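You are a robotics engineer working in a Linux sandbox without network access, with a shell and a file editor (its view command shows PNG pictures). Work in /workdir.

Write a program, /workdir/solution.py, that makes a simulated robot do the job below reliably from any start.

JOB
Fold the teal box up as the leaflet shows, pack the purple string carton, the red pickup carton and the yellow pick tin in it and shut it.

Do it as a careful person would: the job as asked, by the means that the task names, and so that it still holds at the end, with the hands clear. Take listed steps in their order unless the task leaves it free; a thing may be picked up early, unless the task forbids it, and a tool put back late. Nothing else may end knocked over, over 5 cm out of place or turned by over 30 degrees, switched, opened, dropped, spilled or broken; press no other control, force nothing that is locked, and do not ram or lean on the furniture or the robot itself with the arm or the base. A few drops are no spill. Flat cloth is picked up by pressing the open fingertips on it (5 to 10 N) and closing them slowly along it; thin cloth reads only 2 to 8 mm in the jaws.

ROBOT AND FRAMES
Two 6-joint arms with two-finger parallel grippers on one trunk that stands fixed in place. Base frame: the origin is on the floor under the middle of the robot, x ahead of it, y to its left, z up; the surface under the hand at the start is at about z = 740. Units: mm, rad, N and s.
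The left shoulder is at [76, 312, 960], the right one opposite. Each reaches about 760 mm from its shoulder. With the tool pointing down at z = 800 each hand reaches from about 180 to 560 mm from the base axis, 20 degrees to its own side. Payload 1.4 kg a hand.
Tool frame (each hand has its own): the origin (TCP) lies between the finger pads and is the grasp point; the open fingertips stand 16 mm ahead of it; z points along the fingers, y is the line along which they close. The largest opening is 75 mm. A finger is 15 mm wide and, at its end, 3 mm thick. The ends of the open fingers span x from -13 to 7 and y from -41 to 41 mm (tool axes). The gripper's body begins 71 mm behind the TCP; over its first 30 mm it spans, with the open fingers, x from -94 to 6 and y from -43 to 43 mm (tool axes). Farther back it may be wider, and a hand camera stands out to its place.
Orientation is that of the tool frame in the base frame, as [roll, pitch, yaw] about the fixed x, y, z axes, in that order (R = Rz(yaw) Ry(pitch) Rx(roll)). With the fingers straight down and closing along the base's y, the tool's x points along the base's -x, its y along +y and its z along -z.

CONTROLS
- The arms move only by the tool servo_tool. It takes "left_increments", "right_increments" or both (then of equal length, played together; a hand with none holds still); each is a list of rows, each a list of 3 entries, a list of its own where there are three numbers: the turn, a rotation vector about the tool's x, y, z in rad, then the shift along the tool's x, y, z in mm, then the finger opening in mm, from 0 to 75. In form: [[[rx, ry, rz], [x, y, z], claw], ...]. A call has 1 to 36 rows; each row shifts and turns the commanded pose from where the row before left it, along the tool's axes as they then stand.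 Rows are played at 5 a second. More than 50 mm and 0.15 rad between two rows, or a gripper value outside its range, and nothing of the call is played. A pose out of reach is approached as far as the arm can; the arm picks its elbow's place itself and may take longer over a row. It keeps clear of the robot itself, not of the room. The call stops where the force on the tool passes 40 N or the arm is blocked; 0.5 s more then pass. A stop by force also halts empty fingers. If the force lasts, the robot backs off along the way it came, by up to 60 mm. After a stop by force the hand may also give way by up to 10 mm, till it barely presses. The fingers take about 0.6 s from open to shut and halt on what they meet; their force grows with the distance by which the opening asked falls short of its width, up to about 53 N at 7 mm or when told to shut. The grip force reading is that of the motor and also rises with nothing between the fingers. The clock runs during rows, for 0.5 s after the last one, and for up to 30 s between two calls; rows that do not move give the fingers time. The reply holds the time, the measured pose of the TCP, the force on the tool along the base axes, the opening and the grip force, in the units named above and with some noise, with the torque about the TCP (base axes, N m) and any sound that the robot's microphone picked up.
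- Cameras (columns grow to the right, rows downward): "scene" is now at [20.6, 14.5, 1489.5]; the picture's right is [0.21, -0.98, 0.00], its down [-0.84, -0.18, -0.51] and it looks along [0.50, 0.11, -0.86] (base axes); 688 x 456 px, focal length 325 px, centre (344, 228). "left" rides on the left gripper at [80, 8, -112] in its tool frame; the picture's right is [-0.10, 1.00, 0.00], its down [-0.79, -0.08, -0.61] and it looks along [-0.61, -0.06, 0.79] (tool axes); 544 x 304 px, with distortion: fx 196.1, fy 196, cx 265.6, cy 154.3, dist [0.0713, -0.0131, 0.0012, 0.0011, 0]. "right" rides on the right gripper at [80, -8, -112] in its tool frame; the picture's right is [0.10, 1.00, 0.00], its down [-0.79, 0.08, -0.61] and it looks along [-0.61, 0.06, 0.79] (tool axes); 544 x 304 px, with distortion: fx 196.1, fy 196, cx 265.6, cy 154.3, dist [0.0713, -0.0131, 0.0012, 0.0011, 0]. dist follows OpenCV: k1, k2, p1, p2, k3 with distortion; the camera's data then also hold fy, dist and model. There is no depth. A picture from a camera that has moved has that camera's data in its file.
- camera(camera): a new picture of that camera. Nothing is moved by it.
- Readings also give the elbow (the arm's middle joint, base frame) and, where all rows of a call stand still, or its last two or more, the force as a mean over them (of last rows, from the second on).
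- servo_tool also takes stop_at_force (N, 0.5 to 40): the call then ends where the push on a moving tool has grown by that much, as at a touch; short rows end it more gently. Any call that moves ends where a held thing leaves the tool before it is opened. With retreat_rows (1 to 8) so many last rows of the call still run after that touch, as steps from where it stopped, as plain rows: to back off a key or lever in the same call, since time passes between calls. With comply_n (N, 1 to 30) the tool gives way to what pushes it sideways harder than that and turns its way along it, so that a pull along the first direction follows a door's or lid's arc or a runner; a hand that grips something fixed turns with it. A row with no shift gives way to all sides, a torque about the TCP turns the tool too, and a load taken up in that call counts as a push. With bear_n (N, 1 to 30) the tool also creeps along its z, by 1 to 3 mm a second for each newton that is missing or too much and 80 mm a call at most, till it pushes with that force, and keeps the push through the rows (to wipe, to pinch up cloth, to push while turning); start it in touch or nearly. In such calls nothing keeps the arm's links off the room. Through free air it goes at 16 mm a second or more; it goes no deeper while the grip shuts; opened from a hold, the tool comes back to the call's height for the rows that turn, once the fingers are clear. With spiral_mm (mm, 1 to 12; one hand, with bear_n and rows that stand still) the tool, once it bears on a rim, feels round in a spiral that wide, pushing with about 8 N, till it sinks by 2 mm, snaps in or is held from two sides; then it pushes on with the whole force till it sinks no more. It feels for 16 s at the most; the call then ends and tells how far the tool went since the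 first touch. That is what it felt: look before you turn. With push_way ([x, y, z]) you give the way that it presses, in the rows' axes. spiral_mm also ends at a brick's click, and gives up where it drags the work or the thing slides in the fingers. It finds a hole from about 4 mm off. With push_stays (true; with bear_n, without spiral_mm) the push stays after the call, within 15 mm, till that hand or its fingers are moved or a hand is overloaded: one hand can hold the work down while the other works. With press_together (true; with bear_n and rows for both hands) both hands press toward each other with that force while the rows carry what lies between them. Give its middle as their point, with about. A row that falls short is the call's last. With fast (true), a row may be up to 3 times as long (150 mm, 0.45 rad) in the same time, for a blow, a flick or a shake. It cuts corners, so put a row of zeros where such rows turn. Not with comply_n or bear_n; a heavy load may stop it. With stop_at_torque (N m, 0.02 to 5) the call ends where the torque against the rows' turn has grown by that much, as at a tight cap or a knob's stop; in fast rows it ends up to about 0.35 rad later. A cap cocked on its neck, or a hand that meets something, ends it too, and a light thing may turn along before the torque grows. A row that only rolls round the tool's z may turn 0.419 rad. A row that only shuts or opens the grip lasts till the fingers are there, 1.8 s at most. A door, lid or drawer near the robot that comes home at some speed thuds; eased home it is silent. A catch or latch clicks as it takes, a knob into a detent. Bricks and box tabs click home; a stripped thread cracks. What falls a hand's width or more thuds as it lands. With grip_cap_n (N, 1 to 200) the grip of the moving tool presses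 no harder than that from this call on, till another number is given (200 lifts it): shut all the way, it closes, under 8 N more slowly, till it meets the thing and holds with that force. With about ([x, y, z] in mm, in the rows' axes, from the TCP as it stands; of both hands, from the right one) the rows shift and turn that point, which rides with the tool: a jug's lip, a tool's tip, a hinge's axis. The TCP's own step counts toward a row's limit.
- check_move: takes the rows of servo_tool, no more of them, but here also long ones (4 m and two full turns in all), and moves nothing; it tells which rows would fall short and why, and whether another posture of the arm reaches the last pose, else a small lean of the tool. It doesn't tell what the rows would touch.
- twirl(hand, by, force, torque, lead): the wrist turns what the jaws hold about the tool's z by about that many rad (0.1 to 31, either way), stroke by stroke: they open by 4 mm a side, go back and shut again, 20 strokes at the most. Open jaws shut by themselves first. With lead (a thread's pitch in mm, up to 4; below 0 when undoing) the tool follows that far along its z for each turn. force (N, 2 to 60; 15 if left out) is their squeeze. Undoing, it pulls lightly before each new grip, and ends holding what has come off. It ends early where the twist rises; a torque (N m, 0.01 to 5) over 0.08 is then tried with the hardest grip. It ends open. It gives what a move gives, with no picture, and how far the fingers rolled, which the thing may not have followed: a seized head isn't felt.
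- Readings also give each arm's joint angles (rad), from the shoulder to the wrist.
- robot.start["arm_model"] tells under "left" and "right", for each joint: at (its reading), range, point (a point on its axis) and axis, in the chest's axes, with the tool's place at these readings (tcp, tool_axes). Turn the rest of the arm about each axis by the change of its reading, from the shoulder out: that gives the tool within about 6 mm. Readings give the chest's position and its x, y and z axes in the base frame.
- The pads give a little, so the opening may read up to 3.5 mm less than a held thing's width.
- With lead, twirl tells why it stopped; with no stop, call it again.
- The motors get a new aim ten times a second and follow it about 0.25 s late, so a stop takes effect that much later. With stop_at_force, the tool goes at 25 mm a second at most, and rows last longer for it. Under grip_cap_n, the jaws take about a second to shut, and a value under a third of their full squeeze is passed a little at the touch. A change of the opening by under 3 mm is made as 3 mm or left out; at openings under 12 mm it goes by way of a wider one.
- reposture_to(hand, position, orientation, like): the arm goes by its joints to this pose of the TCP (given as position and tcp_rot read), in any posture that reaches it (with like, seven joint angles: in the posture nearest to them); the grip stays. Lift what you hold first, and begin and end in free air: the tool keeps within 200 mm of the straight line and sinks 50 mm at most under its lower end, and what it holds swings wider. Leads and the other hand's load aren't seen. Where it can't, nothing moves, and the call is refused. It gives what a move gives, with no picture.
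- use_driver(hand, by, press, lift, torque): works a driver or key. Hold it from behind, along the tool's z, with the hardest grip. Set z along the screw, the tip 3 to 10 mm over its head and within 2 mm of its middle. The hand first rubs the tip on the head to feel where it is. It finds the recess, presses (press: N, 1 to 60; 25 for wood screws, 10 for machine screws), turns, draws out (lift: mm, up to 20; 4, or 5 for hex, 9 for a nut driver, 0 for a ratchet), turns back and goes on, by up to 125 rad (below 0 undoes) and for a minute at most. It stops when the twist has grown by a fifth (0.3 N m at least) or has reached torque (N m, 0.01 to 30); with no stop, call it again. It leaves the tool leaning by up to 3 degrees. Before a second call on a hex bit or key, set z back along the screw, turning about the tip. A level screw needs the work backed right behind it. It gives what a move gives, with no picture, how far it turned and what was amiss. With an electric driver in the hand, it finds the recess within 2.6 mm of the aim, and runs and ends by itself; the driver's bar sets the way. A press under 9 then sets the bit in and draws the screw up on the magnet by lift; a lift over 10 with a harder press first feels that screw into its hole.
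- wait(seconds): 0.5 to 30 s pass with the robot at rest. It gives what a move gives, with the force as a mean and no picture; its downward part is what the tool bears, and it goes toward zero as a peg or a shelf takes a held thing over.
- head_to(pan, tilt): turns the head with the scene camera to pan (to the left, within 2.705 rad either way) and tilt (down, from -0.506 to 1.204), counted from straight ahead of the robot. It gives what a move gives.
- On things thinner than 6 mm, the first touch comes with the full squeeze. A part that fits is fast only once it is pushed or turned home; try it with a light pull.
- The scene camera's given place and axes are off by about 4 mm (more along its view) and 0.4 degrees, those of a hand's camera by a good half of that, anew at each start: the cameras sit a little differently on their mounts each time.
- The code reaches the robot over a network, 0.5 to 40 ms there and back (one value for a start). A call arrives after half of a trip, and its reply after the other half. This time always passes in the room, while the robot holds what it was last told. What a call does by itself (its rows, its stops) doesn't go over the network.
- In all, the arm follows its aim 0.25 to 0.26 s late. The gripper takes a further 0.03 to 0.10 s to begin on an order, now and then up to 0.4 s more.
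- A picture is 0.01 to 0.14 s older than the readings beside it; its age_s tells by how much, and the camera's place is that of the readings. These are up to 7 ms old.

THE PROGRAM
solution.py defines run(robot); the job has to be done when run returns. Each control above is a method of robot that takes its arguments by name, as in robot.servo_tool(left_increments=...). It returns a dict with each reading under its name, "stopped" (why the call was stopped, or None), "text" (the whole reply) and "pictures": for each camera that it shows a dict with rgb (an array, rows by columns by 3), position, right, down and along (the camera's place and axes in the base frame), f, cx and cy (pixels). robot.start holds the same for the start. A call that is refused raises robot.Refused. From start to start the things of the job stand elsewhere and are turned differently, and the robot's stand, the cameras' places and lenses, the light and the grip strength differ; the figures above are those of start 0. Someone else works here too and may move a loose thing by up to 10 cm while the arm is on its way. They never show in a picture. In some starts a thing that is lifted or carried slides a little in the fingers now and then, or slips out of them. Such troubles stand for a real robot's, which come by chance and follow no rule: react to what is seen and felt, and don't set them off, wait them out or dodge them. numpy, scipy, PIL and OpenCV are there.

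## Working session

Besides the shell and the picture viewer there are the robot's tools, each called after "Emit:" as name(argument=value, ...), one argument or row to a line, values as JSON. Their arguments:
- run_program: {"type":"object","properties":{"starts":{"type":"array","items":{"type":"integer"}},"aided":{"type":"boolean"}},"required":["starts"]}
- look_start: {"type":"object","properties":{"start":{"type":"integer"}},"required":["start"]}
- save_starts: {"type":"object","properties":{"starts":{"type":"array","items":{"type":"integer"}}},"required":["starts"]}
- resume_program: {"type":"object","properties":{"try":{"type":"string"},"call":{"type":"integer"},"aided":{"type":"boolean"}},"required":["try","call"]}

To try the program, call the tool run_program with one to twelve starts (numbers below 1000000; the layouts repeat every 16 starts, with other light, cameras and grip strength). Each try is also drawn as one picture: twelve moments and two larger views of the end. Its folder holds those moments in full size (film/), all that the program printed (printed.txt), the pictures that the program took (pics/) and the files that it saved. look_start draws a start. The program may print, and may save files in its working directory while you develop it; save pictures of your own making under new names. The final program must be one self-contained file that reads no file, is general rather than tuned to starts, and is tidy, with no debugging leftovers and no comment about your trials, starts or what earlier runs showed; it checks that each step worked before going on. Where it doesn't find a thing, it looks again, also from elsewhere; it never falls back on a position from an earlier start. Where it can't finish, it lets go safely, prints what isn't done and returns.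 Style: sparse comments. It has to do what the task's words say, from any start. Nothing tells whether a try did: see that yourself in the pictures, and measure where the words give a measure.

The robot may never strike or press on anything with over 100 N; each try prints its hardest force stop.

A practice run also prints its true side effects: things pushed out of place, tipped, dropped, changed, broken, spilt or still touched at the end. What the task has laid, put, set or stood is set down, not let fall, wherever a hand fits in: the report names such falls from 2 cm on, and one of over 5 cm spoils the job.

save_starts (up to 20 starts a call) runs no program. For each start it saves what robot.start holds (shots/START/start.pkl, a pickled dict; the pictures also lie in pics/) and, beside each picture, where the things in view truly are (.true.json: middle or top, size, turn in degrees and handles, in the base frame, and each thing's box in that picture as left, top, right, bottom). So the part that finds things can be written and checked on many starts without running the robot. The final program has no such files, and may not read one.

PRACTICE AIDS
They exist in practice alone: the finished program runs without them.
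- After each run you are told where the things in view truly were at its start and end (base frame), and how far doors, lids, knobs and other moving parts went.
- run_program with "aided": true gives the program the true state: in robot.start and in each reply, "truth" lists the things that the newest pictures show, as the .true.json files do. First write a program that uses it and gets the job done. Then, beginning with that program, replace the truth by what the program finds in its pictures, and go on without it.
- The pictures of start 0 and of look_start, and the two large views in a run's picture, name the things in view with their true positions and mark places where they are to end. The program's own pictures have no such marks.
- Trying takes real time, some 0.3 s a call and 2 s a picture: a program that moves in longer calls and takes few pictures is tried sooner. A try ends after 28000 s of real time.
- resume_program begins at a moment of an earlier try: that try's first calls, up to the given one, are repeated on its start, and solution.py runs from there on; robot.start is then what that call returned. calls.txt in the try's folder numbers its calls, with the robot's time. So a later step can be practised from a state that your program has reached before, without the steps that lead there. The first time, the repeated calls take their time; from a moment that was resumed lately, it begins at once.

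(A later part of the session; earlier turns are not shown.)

```bash
cd /workdir; awk '/STEP 25/,/END/' runs/083_start52/log.txt | cut -c1-230 | head -120
```

```text
STEP 25 shut the lid | call 348 clock 893.0 real 1964
    900 begin l [-28.8  84.6  30.3] err [-3.8 -3.6  0.4] F [-7.   4.4  1.3] w 34.0
    902 hold_wall l [-28.7  86.6  29.6] err [-3.6 -1.8 -0.4] F [-1.4  1.6  0.6] w 8.5
  spot [ 425. -130.   -3.] -> [ 425. -130.   -3.] 0.3s
    905 arrange l [-44.  131.5  29.8] err [-2.  -8.7  6. ] F [-0.2 -2.4  2.7] w 8.5
  look #80 905s trust 0.69 [ 419.1 -141.1   -4.6] roll -0  | T[[ 414. -139.  742.] -5 tilt 0] fs=88 ns=89 ffe=90 nfe=90 fbe=87 nbe=87 fw=90 wt=72 iw=108 bw=8 lid=27 flap=69 fwg=91 nwg=90
    908 arrange l [-23.5 103.3  29.7] err [-3.6 -6.3  5.9] F [-2.7  0.6  1.7] w 8.5
  look #81 908s trust 0.71 [ 426.4 -128.9   -3.2] roll -0  | T[[ 421. -127.  742.] -3 tilt 0] fs=88 ns=89 ffe=90 nfe=90 fbe=87 nbe=87 fw=90 wt=72 iw=108 bw=8 lid=27 flap=69 fwg=91 nwg=90
  choose arrange worth 0.20 room 0.20
    914 begin r [  -7.7 -179.4   16.1] err [11.9 -8.  10.1] F [-2.7 -3.3  7. ] w 0.0
    916 tuck_flap r [ -14.6 -107.5   71.4] err [ 5.1 -5.  -5.1] F [ 1.3 -1.8 -2.4] w 0.0
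    917 tuck_flap l [-28.1  95.4  29.5] err [-2.9  6.9 -0.7] F [-1.   3.4  0.7] w 30.4
    921 tuck_flap l [-26.5  82.3  41.4] err [ 0.4 -3.6 10.5] F [-2.   1.3  2.7] w 0.0
    923 tuck_flap r [-22.7  -9.6  95. ] err [-2.7 -2.9 -9.2] F [-0.1 -0.8 -1.2] w 0.0
    924 tuck_flap l [-28.5 129.6  97.1] err [-1.8 -2.2 -3. ] F [-3.4 -0.9 -2.8] w 0.0
    930 begin l [  7.6  60.6 107.4] err [-2.3 -1.1 -5.4] F [ 2.5 -2.7  0.2] w 40.8
    933 tuck_flap r [ 16.2 -92.8  38.6] err [6.  1.3 0.5] F [-0.8 -1.5  1.6] w 0.0
    939 tuck_flap l [ 1.1 63.2 54.5] err [-1.7 -1.   1. ] F [-1.4  2.8 -0.5] w 64.6
    939 tuck_flap r [ 11.3 -89.3  37.1] err [ 1.9  2.8 -2. ] F [-0.3  0.2  0.4] w 0.0
    942 press_lid l [-8.2 72.3 24.8] err [ 1.3 -2.   5. ] F [-1.4  2.6  1.3] w 55.6
    944 press_lid l [  6.8  60.8 101.3] err [-3.  -0.4 -3.5] F [ 1.7 -1.6 -0.9] w 55.6
    945 tuck_flap r [  -3.1 -134.1   67.7] err [-1.1  4.4 -8.9] F [ 0.6  0.5 -2.1] w 0.0
  look #82 953s trust 0.76 [459.4  34.6 -18.3] roll -0 lid=33 | T[[454.  35. 741.] -18 tilt 0] fs=89 ns=89 ffe=90 nfe=90 fbe=87 nbe=87 fw=90 wt=75 iw=104 bw=4 lid=28 flap=69 fwg=91 nwg=90
  SETBACK Setback('the lid stands ajar') ['shut', 'require'] T[[454.  35. 741.] -18 tilt 0] fs=89 ns=89 ffe=90 nfe=90 fbe=87 nbe=87 fw=90 wt=75 iw=104 bw=4 lid=28 flap=69 fwg=91 nwg=90
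  RECOVER
  look #83 953s trust 0.77 [459.2  34.1 -18.3] roll -0  | T[[454.  35. 741.] -18 tilt 0] fs=89 ns=89 ffe=90 nfe=90 fbe=87 nbe=87 fw=90 wt=75 iw=104 bw=4 lid=28 flap=69 fwg=91 nwg=90
    966 begin l [-27.3  85.4  34.3] err [-2.4 -2.9  4.3] F [-0.7  0.5  1.2] w 34.0
    968 hold_wall l [-28.1  85.8  33.6] err [-3.  -2.5  3.6] F [-2.8  0.7  1. ] w 8.5
  spot [ 425. -130.   -3.] -> [ 425. -130.   -3.] 0.3s
    972 arrange l [-28.6 -84.2  33.6] err [-0.3  3.9  9.4] F [-3.2  4.   4.4] w 8.5
  look #84 972s trust 0.71 [ 430.5 -126.9   -2.4] roll -0  | T[[ 425. -124.  741.] -3 tilt 0] fs=89 ns=89 ffe=90 nfe=90 fbe=87 nbe=87 fw=90 wt=75 iw=105 bw=4 lid=27 flap=69 fwg=91 nwg=90
  choose arrange worth 0.20 room 0.20
    978 begin r [  15.7 -218.6   30.6] err [ 34.3 -46.5  32.9] F [ -0.9 -18.9  11.5] w 0.0
    980 tuck_flap r [ -15.  -110.    69.8] err [ 4.8 -4.7 -5.9] F [ 1.5 -2.2 -2.2] w 0.0
    982 tuck_flap l [-27.1  91.8  33.4] err [-2.2  3.3  3.1] F [-1.   2.4  1. ] w 29.5
    986 tuck_flap l [-24.1  84.2  42.5] err [ 2.7 -1.6 11.5] F [-2.3  1.6  3. ] w 0.0
    988 tuck_flap r [-21.1  -9.2  93.4] err [ -1.   -2.5 -10.9] F [ 0.6 -1.3 -1.4] w 0.0
    989 tuck_flap l [-28.  132.1  97. ] err [-1.3  0.4 -3.1] F [ 2.8 -1.4 -1.5] w 0.0
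    994 begin l [  6.4  61.5 104.2] err [-3.4 -0.3 -8.5] F [ 1.9 -2.4 -0.1] w 40.6
    997 tuck_flap r [ 15.7 -95.9  38.6] err [ 5.5 -1.8  0.5] F [-0.2 -2.   2.1] w 0.0
    1003 tuck_flap l [ 1.7 62.6 55.6] err [-1.1 -1.7  2.1] F [-0.2  0.4  0.7] w 64.3
    1003 tuck_flap r [ 10.  -90.   37.2] err [ 0.6  2.  -1.8] F [-2.3  0.4  0.9] w 0.0
    1007 press_lid l [-9.7 71.9 24.1] err [ 4.6 -5.9 12.8] F [ 1.8 -1.9  4.8] w 55.4
    1009 press_lid l [ 6.2 60.3 99.1] err [-3.7 -1.  -5.7] F [-0.3 -1.  -1.2] w 55.4
    1010 tuck_flap r [  -2.  -137.6   73.3] err [-0.1  0.9 -3.3] F [-0.6  1.3 -2.8] w 0.0
  look #85 1018s trust 0.72 [459.5  35.2 -17.1] roll -0 bw=5 lid=29 | T[[454.  34. 741.] -17 tilt 0] fs=89 ns=89 ffe=90 nfe=90 fbe=87 nbe=87 fw=90 wt=76 iw=103 bw=6 lid=28 flap=69 fwg=91 nwg=90
  SETBACK Setback('the lid stands ajar') ['shut', 'require'] T[[454.  34. 741.] -17 tilt 0] fs=89 ns=89 ffe=90 nfe=90 fbe=87 nbe=87 fw=90 wt=76 iw=103 bw=6 lid=28 flap=69 fwg=91 nwg=90
  RECOVER
  look #86 1018s trust 0.74 [459.2  34.5 -17.1] roll -0  | T[[454.  34. 741.] -17 tilt 0] fs=89 ns=89 ffe=90 nfe=90 fbe=87 nbe=87 fw=90 wt=76 iw=103 bw=6 lid=28 flap=69 fwg=91 nwg=90
    1030 begin l [-26.2  85.8  35.4] err [-1.2 -2.3  5.4] F [-0.6  0.6  0.9] w 34.0
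    1031 hold_wall l [-27.1  86.8  34.4] err [-2.1 -1.5  4.4] F [ 0.  -0.7  1.3] w 8.5
  spot [ 425. -130.   -3.] -> [ 425. -130.   -3.] 0.2s
    1036 arrange l [-30.5 -85.   34.1] err [-0.5  2.9  9.9] F [-3.7  4.9  5.5] w 8.5
  look #87 1036s trust 0.75 [ 428.2 -126.7   -2.6] roll -0  | T[[ 423. -124.  741.] -3 tilt 0] fs=89 ns=89 ffe=90 nfe=90 fbe=87 nbe=87 fw=90 wt=76 iw=104 bw=6 lid=27 flap=69 fwg=91 nwg=90
  choose arrange worth 0.20 room 0.20
    1042 begin r [ -10.1 -181.1   15.5] err [ 9.6 -9.8 12. ] F [-1.6 -2.7 12.7] w 0.0
    1044 tuck_flap r [ -15.9 -106.3   70.6] err [ 3.9 -4.2 -6.1] F [ 0.9 -2.7 -2.3] w 0.0
    1046 tuck_flap l [-26.7  89.6  33.8] err [-1.7  1.2  3.6] F [-0.8  0.6  0.8] w 29.5
    1049 tuck_flap l [-27.3  84.1  41.9] err [-0.5 -1.8 10.9] F [-9.2  3.8  5.3] w 0.0
    1052 tuck_flap r [-17.8  -9.6  98. ] err [ 2.1 -2.9 -6.3] F [-4.1 -3.2  0.9] w 0.0
    1053 tuck_flap l [-30.4 129.6  96.6] err [-3.7 -2.4 -3.4] F [-1.7 -1.  -3.4] w 0.0
    1058 begin l [  3.9  59.7 106.9] err [-6.  -2.2 -5.8] F [ 3.1 -4.2 -0.2] w 40.8
    1061 tuck_flap r [ 13.2 -92.5  39.2] err [3.1 1.7 1.2] F [-0.   0.2  1. ] w 0.0
    1066 tuck_flap l [ 0.4 61.2 55.9] err [-2.4 -3.1  2.3] F [ 6.9 -5.4  0. ] w 64.3
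    1066 tuck_flap r [ 11.8 -89.6  36.3] err [ 2.5  2.5 -2.7] F [-2.8  0.7  1.4] w 0.0
    1071 press_lid l [-10.9  71.7  23.5] err [ 8.5 -9.6 20.3] F [ 1.7 -2.6  5.6] w 55.5
    1073 press_lid l [  6.8  59.5 100.2] err [-3.1 -1.7 -4.5] F [ 4.8 -3.9 -0.6] w 55.4
    1074 tuck_flap r [  -1.8 -136.6   70.2] err [ 0.2  1.9 -6.5] F [-1.2  1.1 -3.9] w 0.0
  look #88 1082s trust 0.76 [455.7  14.3 -17. ] roll -0 bw=10 lid=32 | T[[451.  15. 741.] -17 tilt 0] fs=89 ns=89 ffe=90 nfe=90 fbe=87 nbe=87 fw=90 wt=78 iw=101 bw=14 lid=28 flap=69 fwg=91 nwg=90
  SETBACK Setback('the lid stands ajar') ['shut', 'require'] T[[451.  15. 741.] -17 tilt 0] fs=89 ns=89 ffe=90 nfe=90 fbe=87 nbe=87 fw=90 wt=78 iw=101 bw=14 lid=28 flap=69 fwg=91 nwg=90
  RECOVER
  look #89 1082s trust 0.76 [455.9  14.1 -17.1] roll -0  | T[[451.  15. 741.] -17 tilt 0] fs=89 ns=89 ffe=90 nfe=90 fbe=87 nbe=87 fw=90 wt=78 iw=101 bw=14 lid=28 flap=69 fwg=91 nwg=90
    1093 begin l [-26.5  83.6  32.1] err [-1.4 -4.7  2.1] F [0.4 0.2 3.1] w 34.0
    1095 hold_wall l [-25.8  85.5  32.3] err [-0.8 -2.8  2.3] F [-0.1  0.9  2.2] w 8.7
  spot [ 425. -130.   -3.] -> [ 425. -130.   -3.] 0.2s
    1099 arrange l [-33.6 -64.9  32.3] err [-0.6  2.4  8.2] F [-3.9  3.2  2.6] w 8.5
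  look #90 1099s trust 0.73 [ 427.3 -127.6   -2.2] roll -0  | T[[ 422. -125.  741.] -2 tilt 0] fs=89 ns=89 ffe=90 nfe=90 fbe=87 nbe=87 fw=90 wt=78 iw=102 bw=13 lid=28 flap=69 fwg=91 nwg=90
  choose arrange worth 0.20 room 0.20
    1105 begin r [ -11.6 -177.4   14.6] err [ 8.2 -6.5  3.7] F [-0.7 -2.1  5. ] w 0.0
    1107 tuck_flap r [ -15.1 -110.5   70.6] err [ 4.6 -6.1 -5.3] F [ 1.5 -1.3 -2.3] w 0.0
    1108 tuck_flap l [-27.3  88.3  30.9] err [-2.3 -0.1  0.7] F [-0.2  1.6  0.9] w 29.7
    1112 tuck_flap l [-20.3  87.1  56.8] err [ 6.2  1.9 25.4] F [-2.3  7.1  8.2] w 0.0
    1114 tuck_flap r [-18.1  -9.   96.7] err [ 1.8 -2.2 -7.5] F [-0.1 -1.7 -1.2] w 0.0
    1115 tuck_flap l [-30.6 125.7  99.9] err [-4.1 -6.  -0.2] F [ 1.6 -1.9 -3.5] w 0.0
    1121 begin l [  6.7  62.2 107.3] err [-3.2  0.4 -5.5] F [ 3.8 -2.9  1.2] w 41.1
    1124 tuck_flap r [ 12.4 -94.7  38.3] err [ 2.3 -0.6  0.2] F [-0.1 -0.6  1.3] w 0.0
    1130 tuck_flap l [ 6.2 55.1 63.1] err [ 3.  -8.7  9.9] F [-0.4 -0.4  1.9] w 65.1
    1130 tuck_flap r [ 11.9 -93.5  35.9] err [ 2.4 -1.4 -3. ] F [-1.5 -0.6  1.3] w 0.0
    1134 press_lid l [ 4.6 56.9 55.8] err [ 27.7 -27.   61.1] F [-0.9 -0.2 15.7] w 55.9
    1136 press_lid l [ 5.9 60.  99.8] err [-4.1 -1.3 -5. ] F [ 0.6 -0.7 -1.6] w 55.9
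    1138 tuck_flap r [  -0.7 -138.5   70.1] err [ 1.2 -0.  -6.6] F [-0.4  0.8 -2. ] w 0.0
  look #91 1146s trust 0.86 [ 432.9 -126.9   -5.1] roll -0 bw=89 lid=89 | T[[ 428. -126.  741.] -5 tilt 0] fs=89 ns=89 ffe=90 nfe=90 fbe=90 nbe=90 fw=90 wt=84 iw=96 bw=90 lid=91 flap=88 fwg=91 nwg=90
END 26 | call 441 clock 1145.7 T[[ 428. -126.  741.] -5 tilt 0] fs=89 ns=89 ffe=90 nfe=90 fbe=90 nbe=90 fw=90 wt=84 iw=96 bw=90 lid=91 flap=88 fwg=91 nwg=90
```

```bash
cd /workdir; for d in runs/07[89]_* runs/08[0123]_*; do awk -v d=$d '/STEP 25/{on=1} on&&/look #/{l=$0} on&&/begin r/&&!p{p=1; match(l,/bw=[0-9]+ lid=[0-9]+ flap/); b=substr(l,RSTART,RLENGTH-5); if(!RSTART){match(l,/lid=[0-9]+ flap/); b=substr(l,RSTART,RLENGTH-5)}; s=$0} on&&/SETBACK/{n++} END{if(p) print d, b, substr(s,1,45), "setbacks", n+0}' $d/log.txt; done
```

```text
runs/079_start1 bw=11 lid=12     772 begin r [ -18.7 -273.3   47.1] err [  setbacks 4
runs/079_start10 bw=9 lid=13     833 begin r [ -18.7 -276.9   41.3] err [  setbacks 1
runs/079_start13 bw=9 lid=13     817 begin r [ -19.4 -275.5   42. ] err [  setbacks 5
runs/079_start14 bw=11 lid=12     812 begin r [ -18.6 -275.2   47. ] err [  setbacks 1
runs/079_start5 bw=11 lid=13     871 begin r [ -19.4 -274.8   47.9] err [  setbacks 5
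runs/079_start6 bw=12 lid=13     832 begin r [ -22.7 -273.2   53.3] err [- setbacks 5
runs/079_start7 bw=13 lid=12     868 begin r [ -21.7 -274.5   54.1] err [- setbacks 1
runs/080_start0 bw=13 lid=12     816 begin r [ -19.8 -272.1   51. ] err [  setbacks 0
runs/080_start12 bw=9 lid=14     780 begin r [ -19.1 -275.    42.6] err [  setbacks 0
runs/080_start15 bw=12 lid=13     811 begin r [ -18.3 -274.4   51.1] err [  setbacks 0
runs/080_start2 bw=11 lid=12     884 begin r [ -20.3 -273.9   47. ] err [- setbacks 0
runs/080_start25 bw=11 lid=14     852 begin r [ -21.3 -274.    50.4] err [- setbacks 0
runs/080_start27 bw=13 lid=11     872 begin r [ -20.  -272.    51.1] err [  setbacks 0
runs/080_start3 bw=12 lid=12     885 begin r [ -22.1 -274.2   49.5] err [- setbacks 0
runs/080_start4 bw=11 lid=12     864 begin r [ -19.5 -274.8   48.4] err [  setbacks 0
runs/080_start6 bw=12 lid=13     812 begin r [ -21.2 -272.3   53.9] err [- setbacks 0
runs/080_start8 bw=13 lid=10     817 begin r [ -18.5 -271.9   48.7] err [  setbacks 0
runs/082_start48      876 begin r [ -19.3 -271.3   49.4] err [  setbacks 0
runs/082_start49      827 begin r [ -19.3 -272.6   51.3] err [  setbacks 0
runs/082_start51      866 begin r [ -21.4 -274.4   48.7] err [- setbacks 0
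runs/082_start52      917 begin r [ -20.5 -271.5   56.9] err [- setbacks 0
runs/082_start54      900 begin r [ -19.1 -271.6   58.4] err [  setbacks 0
runs/082_start55      882 begin r [ -17.3 -275.1   48.4] err [  setbacks 0
runs/082_start56      911 begin r [ -18.4 -274.8   45.7] err [  setbacks 0
runs/082_start58      841 begin r [ -19.2 -277.8   43.1] err [  setbacks 0
runs/082_start60      800 begin r [ -20.  -272.7   47.4] err [- setbacks 0
runs/082_start61      844 begin r [ -16.8 -276.9   40.3] err [  setbacks 0
runs/082_start62      831 begin r [ -19.8 -272.8   50.2] err [  setbacks 0
runs/082_start63      835 begin r [ -17.4 -275.    47.8] err [  setbacks 0
runs/083_start33 bw=13 lid=11     964 begin r [ -20.6 -272.4   48.3] err [- setbacks 0
runs/083_start39 bw=10 lid=14     1077 begin r [ -17.1 -275.1   46.2] err [ setbacks 0
runs/083_start45 bw=8 lid=27     956 begin r [ -19.3 -263.2   76.5] err [  setbacks 0
runs/083_start49 bw=7 lid=22     889 begin r [ -21.1 -269.6   62.1] err [- setbacks 0
runs/083_start52 bw=8 lid=27     914 begin r [  -7.7 -179.4   16.1] err [1 setbacks 3
runs/083_start8 bw=12 lid=11     1061 begin r [ -17.5 -276.1   47.2] err [ setbacks 0awk: fatal: cannot open file `runs/078_start1/log.txt' for reading: No such file or directory
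```

```bash
cd /workdir; for s in 45 52; do awk '/STEP 15/,/STEP 18/' runs/083_start$s/log.txt | cut -c1-210 | head -44; done
```

```text
STEP 15 lock the front wall | call 254 clock 604.6 real 1381
  choose lock_front_wall worth 0.19 room 0.20
    612 begin l [-8.3 68.9 59.6] err [1.5 1.3 1.3] F [-1.6  2.3  0.3] w 0.0
    618 lock_front_wall l [-11.6  68.6  46. ] err [ 32.5 -50.3 103.9] F [-2.2  2.8 20.1] w 0.0
    623 lock_front_wall l [-9.6 68.5 82.4] err [ 0.3  1.  -2. ] F [ 4.8 -2.3 -2.3] w 0.0
  look #51 628s trust 0.78 [ 380.6 -211.3   -1.1] roll -0 fw=90 | T[[ 386. -213.  741.] 0 tilt 0] fs=90 ns=90 ffe=90 nfe=90 fbe=70 nbe=87 fw=90 wt=94 iw=85
STEP 16 bend the back wall | call 260 clock 627.9 real 1427
    635 begin r [12.1 90.7 20.4] err [ 1.9  2.6 -0.5] F [-0.9 -1.2  0.7] w 34.1
    636 hold_wall r [12.4 90.5 19.8] err [ 2.2  2.3 -1.1] F [-1.   1.2  1.4] w 8.6
  spot [ 440. -160.  -15.] -> [ 440. -160.  -15.] 0.1s
    640 arrange r [ 89.8 134.4  18.9] err [ 0.3 -1.3  3.9] F [-1.2 -1.2  4.1] w 8.6
  look #52 640s trust 0.86 [ 438.5 -160.5  -14.6] roll -0  | T[[ 443. -162.  741.] -14 tilt 0] fs=90 ns=90 ffe=90 nfe=90 fbe=71 nbe=87 fw=90 wt=94 iw=86
  choose arrange worth 0.19 room 0.19
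    645 break_back_wall r [ 20.7 -98.9 226.1] err [10.6 -6.  51.1] F [-4.6 -2.9 29.5] w 14.3
    653 break_back_wall r [12.1 88.6 22.7] err [1.9 0.4 0.8] F [-2.1 -2.6  1.9] w 8.6
    655 break_back_wall r [10.4 86.3 70.4] err [ 0.3 -1.8 -4.7] F [ 0.2 -0.4 -2. ] w 39.5
  look #53 659s trust 0.72 [ 437.6 -158.6  -15. ] roll -0 bw=17 | T[[ 442. -161.  742.] -14 tilt 0] fs=89 ns=90 ffe=90 nfe=90 fbe=76 nbe=86 fw=90 wt=81 iw=98 lid=25
  SETBACK Setback('the back wall has not bent') ['break_back_wall', 'require'] T[[ 442. -161.  742.] -14 tilt 0] fs=89 ns=90 ffe=90 nfe=90 fbe=76 nbe=86 fw=90 wt=81 iw=98 lid=25
  RECOVER
  look #54 659s trust 0.71 [ 437.7 -158.4  -15. ] roll -0  | T[[ 442. -161.  742.] -14 tilt 0] fs=89 ns=90 ffe=90 nfe=90 fbe=76 nbe=86 fw=90 wt=81 iw=98 lid=25
    666 begin r [10.4 89.9 20.3] err [ 0.3  1.6 -0.6] F [1.  0.6 1. ] w 34.1
    668 hold_wall r [ 9.9 89.3 19.7] err [-0.2  1.1 -1.2] F [0.6 0.3 0.8] w 8.6
  spot [ 440. -160.  -15.] -> None 0.1s
  choose arrange worth 0.19 room 0.19
    672 break_back_wall r [  19.2 -100.1  225.2] err [ 9.1 -7.3 50.3] F [-4.4 -3.8 26.4] w 11.7
    681 break_back_wall r [ 8.8 88.6 19.9] err [-1.3  0.3 -2. ] F [-2.2 -1.9 -0.1] w 8.6
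    682 break_back_wall r [ 7.5 86.4 68.8] err [-2.5 -1.7 -6.3] F [ 4.   5.5 -3.4] w 39.5
  look #55 687s trust 0.59 [ 438.1 -159.9  -15.9] roll -0 bw=43 | T[[ 443. -160.  741.] -15 tilt 0] fs=89 ns=90 ffe=90 nfe=90 fbe=86 nbe=87 fw=90 wt=77 iw=102 bw=28 lid=25
STEP 17 raise the back wall | call 281 clock 686.6 real 1542
    694 begin l [-22.6  86.3  20.7] err [ 2.2 -1.7  3.8] F [0.1 1.3 0.7] w 34.1
    696 hold_wall l [-22.6  87.4  20.2] err [ 2.3 -0.7  3.2] F [ 0.6 -1.2  1.3] w 8.6
  spot [ 445. -160.  -15.] -> [ 455. -160.  -15.] 0.3s
    698 arrange l [-10.3  90.5  19.4] err [-0.4 -1.7  8.4] F [-5.   2.   2.7] w 8.6
  look #56 698s trust 0.50 [ 448.9 -163.6  -16.2] roll -0  | T[[ 455. -163.  742.] -15 tilt 0] fs=89 ns=90 ffe=90 nfe=90 fbe=86 nbe=87 fw=90 wt=77 iw=103 bw=28 lid=25
    702 arrange l [-16.7  96.6  19.5] err [ 2.2 -0.6  8.5] F [-3.5  0.5  1.4] w 8.6
  look #57 702s trust 0.49 [ 458.  -159.1  -15. ] roll -0  | T[[ 464. -159.  742.] -14 tilt 0] fs=89 ns=90 ffe=90 nfe=90 fbe=86 nbe=87 fw=90 wt=77 iw=103 bw=28 lid=25
  choose arrange worth 0.19 room 0.20
    708 begin r [ -31.1 -269.2  113. ] err [-1.2 -0.7 -4.8] F [ 0.3 -4.6 -1.3] w 0.0
    711 raise_back_wall r [-28.3 -96.1 112.6] err [ 1.5 -2.1 -2.8] F [ 1.8 -1.9 -0.5] w 0.0
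    715 raise_back_wall r [-27.6 -21.4 162.5] err [ 2.2 -7.2 -3.1] F [-1.1 -3.8  0.6] w 0.0
    726 raise_back_wall r [ -33.1 -310.5  191.5] err [-3.1  2.1 -2.5] F [-0.9  4.3 -0.4] w 0.0
  look #58 730s trust 0.82 [ 463.6 -156.3  -13.5] roll -0 bw=37 lid=29 | T[[ 469. -154.  742.] -13 tilt 0] fs=89 ns=89 ffe=90 nfe=90 fbe=87 nbe=88 fw=90 wt=77 iw=103 bw=35 lid=31
STEP 18 fold the far wing in | call 297 clock 729.9 real 1622
STEP 15 lock the front wall | call 224 clock 546.8 real 1302
  choose lock_front_wall worth 0.07 room 0.15
    555 begin l [-48.3  68.8  57.6] err [-2.5 -0.1 -0.5] F [-2.7  1.4  1.1] w 0.0
    561 lock_front_wall l [-51.5  68.3  45.9] err [ 13.8 -44.5 116.6] F [-1.3  1.1 21. ] w 0.0
    566 lock_front_wall l [-49.4  69.6  80.8] err [-3.4  0.8 -3.6] F [ 2.9 -1.8 -0.3] w 0.0
  look #51 571s trust 0.84 [ 378.1 -266.9   -7.3] roll -0 fw=90 | T[[ 373. -265.  742.] -7 tilt 0] fs=89 ns=89 ffe=90 nfe=90 fbe=71 nbe=86 fw=90 wt=91 iw=89
STEP 16 bend the back wall | call 230 clock 571.4 real 1344
    578 begin r [12.5 91.4 21.7] err [2.3 3.2 0.7] F [-0.5  0.5  0.8] w 34.0
    579 hold_wall r [12.5 90.5 21.3] err [2.2 2.4 0.3] F [ 0.3 -0.3 -0.3] w 8.5
  spot [ 440. -160.  -15.] -> [ 440. -190.  -20.] 0.2s
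    583 arrange r [ 81.8 167.8  21.1] err [ 1.  -0.2  6.1] F [-4.3 -3.7  3.6] w 8.5
  look #52 583s trust 0.87 [ 438.6 -190.1  -20. ] roll -0  | T[[ 433. -189.  742.] -20 tilt 0] fs=89 ns=89 ffe=90 nfe=90 fbe=71 nbe=86 fw=90 wt=91 iw=90
  choose arrange worth 0.20 room 0.20
    588 break_back_wall r [ 21.4 -97.3 224.9] err [12.  -3.9 49.9] F [-3.8 -3.8 31.1] w 14.7
    596 break_back_wall r [15.6 90.6 23.6] err [5.2 2.2 1.6] F [-1.3 -2.4  1.2] w 8.5
    598 break_back_wall r [11.4 85.  67.3] err [ 1.3 -3.1 -7.8] F [ 1.4  0.3 -4.2] w 39.4
  look #53 602s trust 0.69 [ 442.  -187.3  -20.4] roll -0 bw=18 | T[[ 436. -189.  741.] -20 tilt 0] fs=88 ns=89 ffe=90 nfe=90 fbe=77 nbe=86 fw=90 wt=74 iw=105 lid=25
  SETBACK Setback('the back wall has not bent') ['break_back_wall', 'require'] T[[ 436. -189.  741.] -20 tilt 0] fs=88 ns=89 ffe=90 nfe=90 fbe=77 nbe=86 fw=90 wt=74 iw=105 lid=25
  RECOVER
  look #54 602s trust 0.68 [ 442.2 -187.1  -20.3] roll -0  | T[[ 436. -189.  741.] -20 tilt 0] fs=88 ns=89 ffe=90 nfe=90 fbe=77 nbe=86 fw=90 wt=74 iw=105 lid=25
    609 begin r [11.3 90.4 21.9] err [1.1 2.2 0.9] F [0.8 0.6 1.9] w 34.0
    610 hold_wall r [11.5 89.4 21.6] err [1.2 1.2 0.5] F [-1.5 -1.5  1.4] w 8.4
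  spot [ 440. -160.  -15.] -> None 0.1s
  choose arrange worth 0.20 room 0.20
    615 break_back_wall r [ 10.1 -93.1 183.3] err [ 0.3 -0.1  8.4] F [ 1.2 -0.4  6.9] w 8.5
    624 break_back_wall r [12.1 90.  22.3] err [1.9 1.6 0.3] F [3.2 4.2 0.1] w 8.4
    625 break_back_wall r [ 9.7 87.7 67.4] err [-0.4 -0.5 -7.7] F [-3.6 -6.4 -1.7] w 40.4
  look #55 630s trust 0.59 [ 443.  -187.4  -22. ] roll -0 bw=43 | T[[ 438. -187.  741.] -21 tilt 0] fs=88 ns=89 ffe=90 nfe=90 fbe=86 nbe=86 fw=90 wt=72 iw=107 bw=30 lid=23
STEP 17 raise the back wall | call 251 clock 629.6 real 1480
    637 begin l [-25.7  86.4  19.7] err [-0.7 -1.7  2.7] F [-0.7  0.7  0.5] w 34.0
    639 hold_wall l [-25.7  86.6  19.7] err [-0.6 -1.6  2.7] F [ 0.2 -0.   0.9] w 8.5
  spot [ 445. -160.  -15.] -> [ 465. -175.  -15.] 0.4s
    642 arrange l [-22.3 100.3  19.5] err [-2.5 -3.8  8.6] F [ 0.7 -0.2  3.3] w 8.4
  look #56 642s trust 0.47 [ 458.3 -179.1  -16.4] roll -0  | T[[ 454. -178.  742.] -16 tilt 0] fs=88 ns=89 ffe=90 nfe=90 fbe=86 nbe=86 fw=90 wt=72 iw=108 bw=30 lid=23
    645 arrange l [-22.1  92.9  19.2] err [-3.5 -5.4  8.3] F [ 0.4 -1.7  4.5] w 8.4
  look #57 645s trust 0.49 [ 462.5 -177.3  -15.7] roll -0  | T[[ 458. -176.  742.] -15 tilt 0] fs=88 ns=89 ffe=90 nfe=90 fbe=86 nbe=86 fw=90 wt=72 iw=108 bw=30 lid=23
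  choose arrange worth 0.19 room 0.20
    652 begin r [ -30.9 -265.4  113.8] err [-0.9  3.  -4.1] F [ 1.6 -2.1 -1.4] w 0.0
    654 raise_back_wall r [-28.1 -96.2 110.5] err [ 1.8 -2.2 -4.8] F [ 1.2 -1.8 -0.1] w 0.0
    659 raise_back_wall r [-25.3 -19.7 160.7] err [ 4.3 -5.6 -4.9] F [-2.6 -4.8  0.5] w 0.0
    670 raise_back_wall r [ -31.7 -310.   191.4] err [-1.7  2.5 -2.7] F [ 1.2 -0.8 -0.7] w 0.0
  look #58 674s trust 0.84 [ 471.6 -170.4  -14.1] roll -0 bw=38 lid=30 | T[[ 467. -169.  742.] -14 tilt 0] fs=88 ns=89 ffe=90 nfe=90 fbe=87 nbe=87 fw=90 wt=72 iw=108 bw=38 lid=30
STEP 18 fold the far wing in | call 267 clock 673.6 real 1588
```

```bash
cd /workdir; for s in 52 45; do awk '/STEP 14/,/STEP 15/' runs/083_start$s/log.txt | cut -c1-230 | head -75; done
```

```text
STEP 14 fold the front wall | call 159 clock 415.7 real 965
  spot [ 392. -230.    0.] -> [ 392. -260.  -10.] 4.5s
    428 arrange l [ 19.6 180.4  22.8] err [  7.4 -16.   30.5] F [-2.4  0.5  5.9] w 2.2
  look #48 428s trust 0.85 [ 390.  -264.7   -9.8] roll -0  | T[[ 385. -263.  741.] -10 tilt 0] fs=86 ns=87 ffe=87 nfe=87 fbe=87 nbe=87 wt=15 iw=34
  choose arrange worth 0.10 room 0.14
    432 begin r [ 26.7 -40.8  13.7] err [ 4.6 -0.7  3.8] F [-2.  -0.2  2. ] w 0.0
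    434 fold_front_wall r [ 21.1 -43.1   2.8] err [15.4  7.2 24.6] F [ 1.5  0.1 13.4] w 0.0
    437 fold_front_wall l [ -1.  139.5  10.7] err [ 1.3 11.8 -7.3] F [-6.2  4.6  2.5] w 16.9
    439 fold_front_wall l [ -0.8 140.   12.4] err [1.8 3.5 8.1] F [-0.7  1.5  2.1] w 2.9
    442 fold_front_wall l [ -2.9 143.4   3.8] err [ 23.3 -19.4  44.2] F [-0.5  3.8 10.9] w 2.4
    451 fold_front_wall l [ -2.6 117.   55.1] err [ -0.5  33.2 -22.8] F [ 2.   2.3 -3.4] w 2.2
    453 fold_front_wall l [  1.3 128.9  43.3] err [1.2 1.4 4.6] F [-2.9  1.7  1.3] w 75.0
    455 fold_front_wall l [  0.3 115.7  44.8] err [0.3 2.1 3.4] F [-3.   1.2  1.1] w 75.0
    455 fold_front_wall r [ 20.  -40.6   3.2] err [16.  -1.8 25. ] F [ 1.  -3.  13.3] w 0.0
    458 fold_front_wall l [-3.9 67.7 82.2] err [ 15.8  24.4 -17.4] F [ 1.2  6.8 -0.2] w 75.0
    460 fold_front_wall l [-6.3 74.2 68.5] err [ 12.1  23.  -14.1] F [2.5 4.2 0.1] w 44.2
    461 fold_front_wall l [-7.9 69.5 56.4] err [14.1 20.2  4.8] F [-2.3  7.8  2.2] w 44.1
    463 fold_front_wall l [-8.7 69.2 44.2] err [19.3 10.  26.6] F [0.  6.4 6.9] w 41.4
      ! ['stopped in row 3 (left hand): the held thing left the tool; ']
    465 fold_front_wall l [-8.4 69.7 35.6] err [23.5  2.1 38.6] F [-0.4  6.5 11.1] w 36.6
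    466 fold_front_wall l [-8.8 71.  30.4] err [22.8 -1.2 39.4] F [-1.   5.6  9.9] w 33.1
      ! ['stopped in row 2 (left hand): the held thing left the tool; ']
      ! ['stopped in row 2 (left hand): the held thing left the tool; ']
    470 fold_front_wall l [-9.  74.1 24. ] err [22.2 -3.2 38. ] F [2.5 1.5 8.8] w 27.1
    471 fold_front_wall l [-8.8 76.7 24.2] err [19.2 -4.6 37.3] F [1.1 3.  8.5] w 21.1
  SETBACK Setback('injected at 8') ['fold_front_wall', 'bear'] T[[ 382. -265.  741.] -8 tilt 0] fs=90 ns=90 ffe=90 nfe=90 fbe=87 nbe=87 fw=90 wt=98 iw=60
  RECOVER
    472 let_go r [ 20.  -18.   16.9] err [ 1.4 22.8 12.5] F [0.7 2.8 5. ] w 74.5
    474 let_go r [ 20.6 -58.5 106.1] err [ 0.7  4.3 -5.2] F [ 2.3  0.3 -1.2] w 74.8
    478 let_go l [-9.8 74.9 22.4] err [-0.6  0.6 -2.7] F [-4.   3.8  0. ] w 75.0
    479 let_go l [-39.2  87.3 120.5] err [ 1.8 -2.8 -6.7] F [ 10.2 -10.3   0.3] w 75.0
  look #49 484s trust 0.78 [ 381.8 -269.3   -7.5] roll -0 fw=51 | T[[ 377. -268.  742.] -7 tilt 0] fs=88 ns=88 ffe=87 nfe=87 fbe=70 nbe=87 fw=52 wt=57 iw=33
  choose fold_front_wall worth -0.05 room -0.01
    489 begin r [ 24.7 -40.6  10.3] err [ 2.6 -0.5  0.3] F [ 0.1 -0.1  0.6] w 0.0
    491 fold_front_wall r [ 21.1 -42.6   2.6] err [14.8  6.4 23.6] F [-1.5 -0.1 15.5] w 0.0
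    497 fold_front_wall l [  0.7 109.7  45.2] err [ 0.6 -3.9  3.9] F [ 5.3 -1.6 -2.7] w 75.0
    497 fold_front_wall r [ 20.7 -40.    2.8] err [16.3 -2.3 23.9] F [-0.5 -2.  16.4] w 0.0
    500 fold_front_wall l [-7.5 68.2 87.5] err [ 10.6  23.3 -13.9] F [-2.6 10.4  2.6] w 75.0
    502 fold_front_wall l [-9.9 73.5 71.8] err [  7.   20.6 -12.4] F [-2.7  9.7  1.1] w 44.9
    503 fold_front_wall l [-16.4  70.   45.7] err [ 4.4 17.8 -7.3] F [-3.4  7.6  1.8] w 41.9
    505 fold_front_wall l [-17.7  69.5  34.4] err [ 9.1  7.5 15.5] F [0.7 3.7 4.4] w 41.9
    506 fold_front_wall l [-18.8  71.6  23. ] err [11.8  0.9 24.8] F [0.1 3.1 5.2] w 36.4
    507 fold_front_wall l [-19.1  73.8  16. ] err [11.2 -1.2 23.7] F [-2.2  5.1  5.2] w 31.8
    508 fold_front_wall l [-19.2  76.5  11.6] err [10.9 -3.3 24.4] F [-2.4  4.7  6.1] w 25.2
    510 fold_front_wall l [-18.9  77.3  12. ] err [ 8.1 -6.  24.2] F [-2.9  6.5  6.6] w 23.7
    511 fold_front_wall l [-17.9  78.5  13.7] err [  1.5 -14.1  24. ] F [-3.1  2.   5. ] w 23.8
    513 fold_front_wall l [-16.4  77.5   5.3] err [  3.1 -13.6  23.4] F [-3.   4.4  4.8] w 27.0
    514 fold_front_wall l [-15.3  77.9   6.6] err [-5.3 -4.1  2.9] F [ 1.2 -1.6  2. ] w 26.8
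    515 fold_front_wall l [-14.4  76.8   6.2] err [-2.1 -5.4 11.9] F [ 0.9 -2.3  2.8] w 30.1
    517 fold_front_wall l [-15.6  76.2   4.4] err [  6.4 -15.6  34.8] F [-4.8  4.7  9. ] w 30.1
    519 fold_front_wall l [-14.1  75.9   7.1] err [-8.7  0.2 -0.9] F [  7.1 -10.5   0.6] w 30.1
      ! ['stopped in row 3 (left hand): the held thing left the tool; ']
    522 fold_front_wall l [-9.1 81.7  7.8] err [-4.   1.9 -1.1] F [ 2.3 -3.7  1. ] w 21.8
    523 fold_front_wall l [-8.8 84.8  7.7] err [-3.7  1.  -0.9] F [ 2.5 -3.8  0.7] w 15.4
    524 fold_front_wall l [-9.6 90.2  7.5] err [-4.6  3.8 -1. ] F [ 0.5 -0.8  1.6] w 8.8
    525 fold_front_wall l [-7.6 86.5  9.8] err [-2.6  0.3  0.4] F [ 0.4 -1.9  1.3] w 23.8
    527 fold_front_wall l [-7.6 86.5  9.8] err [-2.7  0.3  0.4] F [ 0.9 -1.1 -0.1] w 23.8
    527 fold_front_wall r [ 20.3 -38.1  95.6] err [-1.7  1.9 -4.4] F [-1.1 -0.1 -2. ] w 0.0
    530 seat_tabs l [-8.2 89.5 17.1] err [-3.   1.2 -3.9] F [  8.7 -12.7  -2. ] w 23.8
    532 seat_tabs l [-9.  89.9 17.3] err [-3.9  1.4 -3.8] F [-1.3  1.4  0.5] w 8.5
      ! ['heard: click, click']
    536 seat_tabs l [-13.1  89.7   3.3] err [ 35.6 -39.2  76.5] F [-2.1  2.2 17.6] w 9.3
    539 seat_tabs l [-8.5 90.1 11. ] err [-3.5  1.7 -2.1] F [-2.9  4.2 -1.7] w 9.2
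    540 seat_tabs l [-8.5 89.7 11.1] err [-3.5  1.2 -2. ] F [ 0.8  0.7 -0.2] w 30.1
    541 seat_tabs l [-12.9  90.2  67.2] err [-2.8  1.8 -4.9] F [-8.6 14.5 -1.1] w 30.1
  look #50 547s trust 0.84 [ 378.4 -267.4   -7.4] roll -0 fw=90 | T[[ 373. -266.  742.] -7 tilt 0] fs=89 ns=89 ffe=90 nfe=90 fbe=71 nbe=86 fw=90 wt=82 iw=97
STEP 15 lock the front wall | call 224 clock 546.8 real 1302
STEP 14 fold the front wall | call 159 clock 430.8 real 983
  spot [ 392. -230.    0.] -> None 0.6s
    434 arrange l [ -8.3 170.8  21.9] err [  8.4 -13.7  26.5] F [-0.4  1.7  5.3] w 2.6
  choose arrange worth 0.16 room 0.20
    437 begin r [ 21.5 -41.4   9.5] err [-0.5 -1.5 -0.5] F [-3.  -0.4  2.3] w 0.0
    439 fold_front_wall r [ 19.  -42.8   2.8] err [13.1  6.3 25. ] F [-1.  -0.7 14.3] w 0.0
    442 fold_front_wall l [ -1.  138.9   9.8] err [ 0.1 10.4 -8.4] F [-1.8  3.5  0.7] w 16.9
    444 fold_front_wall l [ -1.3 139.5  11.2] err [0.8 2.2 6.2] F [-4.5  4.3  4.2] w 2.9
    447 fold_front_wall l [ -2.3 143.6   3.9] err [ 20.1 -21.   37.6] F [ 0.2  3.6 10. ] w 2.3
    456 fold_front_wall l [ -3.6 117.6  52.3] err [ -3.1  32.3 -24.4] F [-5.8 15.2 -2.9] w 2.1
    458 fold_front_wall l [ -0.5 128.1  34.5] err [-0.5  0.4 -4.2] F [-5.6  3.4  0.8] w 74.9
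    460 fold_front_wall l [  0.7 115.9  41.9] err [0.6 2.4 0.4] F [-2.6  2.6  1.8] w 74.9
    460 fold_front_wall r [ 17.6 -41.2   3.1] err [13.7 -3.5 25.3] F [ 0.3 -2.9 14.6] w 0.0
    463 fold_front_wall l [-4.2 67.5 84.1] err [  8.2  19.9 -18.2] F [-2.1  8.6  0.7] w 74.9
    464 fold_front_wall l [-5.7 74.2 69.3] err [  5.7  18.5 -15.8] F [-0.9  6.1  0.9] w 44.2
    466 fold_front_wall l [-7.3 69.8 56.5] err [ 8.4 15.7  0.1] F [-1.9  7.   2.7] w 44.2
    467 fold_front_wall l [-8.8 69.9 42.7] err [13.2  5.5 18.4] F [0.  4.8 4.7] w 41.6
    469 fold_front_wall l [-9.5 71.9 35.5] err [16.4 -1.  31. ] F [-1.8  5.8  7.6] w 35.9
      ! ['stopped in row 2 (left hand): the held thing left the tool; ']
    471 fold_front_wall l [-8.5 72.7 30.6] err [17.6 -4.1 32. ] F [0.4 5.1 9. ] w 31.5
      ! ['stopped in row 3 (left hand): the held thing left the tool; ']
      ! ['stopped in row 1 (left hand): the held thing left the tool; ']
      ! ['stopped in row 1 (left hand): the held thing left the tool; ']
      ! ['stopped in row 1 (left hand): the held thing left the tool; ']
      ! ['stopped in row 1 (left hand): the held thing left the tool; ']
    479 fold_front_wall l [-8.7 72.7 13.1] err [17.3 -8.8 19.8] F [ 5.6 -7.6  1.9] w 26.5
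  SETBACK Setback('injected at 7') ['fold_front_wall', 'bear'] T[[ 389. -241.  741.] -1 tilt 0] fs=90 ns=90 ffe=90 nfe=90 fbe=87 nbe=87 fw=89 wt=97 iw=61
  RECOVER
    480 let_go r [ 15.2 -22.1  16.8] err [ 0.5 19.4 12.6] F [-0.2  3.   5.7] w 74.1
    481 let_go r [ 17.8 -59.8 105.8] err [ 0.4  3.6 -5.6] F [ 3.2  2.  -3.4] w 74.6
    485 let_go l [-8.5 71.3 13.5] err [ 1.7 -0.6  0. ] F [-0.7  1.7  0.5] w 74.9
    486 let_go l [-40.2  93.8 111.6] err [-1.7  0.4 -4.2] F [-0.9  1.7 -2.6] w 74.9
  look #48 492s trust 0.77 [ 380.9 -240.4   -1. ] roll -0 fw=50 | T[[ 386. -240.  742.] -1 tilt 0] fs=90 ns=88 ffe=87 nfe=87 fbe=70 nbe=87 fw=51 wt=56 iw=33
  choose fold_front_wall worth 0.16 room 0.20
    497 begin r [ 26.3 -40.2   6.8] err [ 4.1 -0.2 -3.1] F [ 5.3 -1.  -0.5] w 0.0
    499 fold_front_wall r [ 23.8 -41.8   2.5] err [17.5  6.6 24.6] F [ 0.  -0.1 15.8] w 0.0
    504 fold_front_wall l [ -4.3 113.8  42.6] err [-4.3  0.2  1.1] F [-1.3  1.5  1.1] w 74.9
    504 fold_front_wall r [ 23.6 -39.7   2.7] err [19.3 -2.8 25. ] F [-0.4 -2.2 16. ] w 0.0
    508 fold_front_wall l [-13.1  49.5 107.3] err [-1.1  2.4  3.5] F [-2.   2.   1.6] w 74.9
    509 fold_front_wall l [-13.1  53.1  94.2] err [-2.2 -1.8  7.6] F [-0.2  0.7  1.6] w 44.2
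    511 fold_front_wall l [-12.3  47.5  71.5] err [ 2.9 -6.  14.5] F [-1.7  1.7  1.7] w 44.2
    512 fold_front_wall l [-11.2  48.   56.4] err [ 10.  -15.9  32. ] F [-0.2  0.8  4.9] w 41.1
    514 fold_front_wall l [-10.3  46.5  47.3] err [ 14.7 -25.9  43. ] F [-1.9  2.5  5.8] w 37.7
    515 fold_front_wall l [-9.8 48.8 39.3] err [ 15.3 -27.4  41.1] F [-0.9  1.7  5.6] w 32.2
    516 fold_front_wall l [-16.4  70.   10.8] err [  9.1 -12.2  17.7] F [-1.1  1.6  2.5] w 26.3
    517 fold_front_wall l [-13.3  78.7   8.3] err [ 9.7 -7.  14.9] F [0.8 3.1 2.1] w 19.2
    518 fold_front_wall l [-8.2 88.9  7.2] err [ 9.5 -5.3 13.7] F [-0.7  2.6  2.1] w 22.1
    519 fold_front_wall l [-7.9 87.5  6. ] err [ 9.9 -4.9 20.4] F [-1.3  4.2  4.8] w 26.3
    521 fold_front_wall l [-6.7 86.4  8.4] err [2.5 3.7 3.3] F [-0.9  2.8  2.1] w 26.3
    522 fold_front_wall l [-7.3 84.3  7.6] err [ 4.   1.3 11.3] F [-1.4  4.2  2.8] w 30.4
    523 fold_front_wall l [-8.5 84.3  5.4] err [11.6 -9.  31.6] F [ 0.9 -0.8  8.1] w 30.4
    525 fold_front_wall l [-6.4 80.4  9.7] err [-1.4  4.6  1.5] F [-1.1  2.2  0.3] w 30.2
    526 fold_front_wall l [-6.5 79.2  8.3] err [-1.5 -0.4 -0.4] F [ 1.8 -3.7 -0.8] w 22.1
    527 fold_front_wall l [-6.8 82.2  7.6] err [-1.8 -1.3 -0.8] F [ 2.1 -4.4 -0.4] w 14.3
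    529 fold_front_wall l [-8.1 84.2  7.1] err [-3.1 -1.9 -1.2] F [ 1.7 -4.7 -0.1] w 0.0
  SETBACK Setback('the left hand has missed the card') ['fold_front_wall', 'check_grip', 'require'] T[[ 386. -239.  741.] -1 tilt 0] fs=90 ns=88 ffe=87 nfe=86 fbe=70 nbe=87 fw=13 wt=56 iw=33
  RECOVER
    530 let_go r [ 25.3 -14.1  17.4] err [ 1.5 24.  13.5] F [-1.4  3.1  5.2] w 74.6
    531 let_go r [ 22.7 -58.2 103.8] err [-0.5  2.9 -7.1] F [ 0.3  0.4 -1.7] w 74.9
    535 let_go l [-8.4 80.4 11.3] err [-0.4 -3.2  3.2] F [-1.5  2.1  0.8] w 74.9
    536 let_go l [-50.2  91.1 103.5] err [-2.8  1.5 -4.8] F [ 5.4 -9.9 -1.2] w 74.9
  look #49 542s trust 0.74 [ 382.7 -217.1   -1.6] roll -0 fw=46 | T[[ 388. -216.  741.] -1 tilt 0] fs=90 ns=88 ffe=86 nfe=86 fbe=70 nbe=87 fw=14 wt=56 iw=32
  choose fold_front_wall worth 0.16 room 0.20
    547 begin r [ 25.4 -41.    9. ] err [ 3.2 -0.8 -0.8] F [0.8 0.2 2. ] w 0.0
    550 fold_front_wall r [ 22.8 -42.9   2.6] err [17.   7.2 25.2] F [-0.8 -0.4 14.1] w 0.0
    555 fold_front_wall l [ -1.9 116.1  41.7] err [-1.7  2.5  0.2] F [-2.1  1.4  0.5] w 74.9
    555 fold_front_wall r [ 22.4 -41.    2.6] err [18.4 -2.2 25.1] F [ 0.2 -3.  14.7] w 0.0
    558 fold_front_wall l [-6.3 69.7 82.1] err [  5.3  21.5 -19.7] F [-0.9  7.6  1.1] w 74.9
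    560 fold_front_wall l [-9.  75.4 68.8] err [  1.6  19.2 -15.9] F [-0.2  5.6  1.1] w 44.7
    561 fold_front_wall l [-15.5  72.3  48.6] err [-0.5 17.6 -8.4] F [-2.9  6.8  1.1] w 41.9
    563 fold_front_wall l [-16.8  71.3  37. ] err [ 4.5  6.7 11. ] F [-1.8  4.8  4.3] w 41.9
    564 fold_front_wall l [-18.   73.6  26.6] err [ 7.2  0.4 19.9] F [-1.   4.1  5.6] w 38.0
    566 fold_front_wall l [-19.2  75.5  15.1] err [ 6.4 -1.8 14.3] F [ 5.2 -4.7  2.9] w 31.2
    567 fold_front_wall l [-19.8  77.7  12.1] err [ 6.  -3.9 16.4] F [-0.7  1.8  3.7] w 26.8
    568 fold_front_wall l [-19.4  79.5  12.2] err [ 4.1 -5.4 16.6] F [-1.6  5.3  4.4] w 22.6
```

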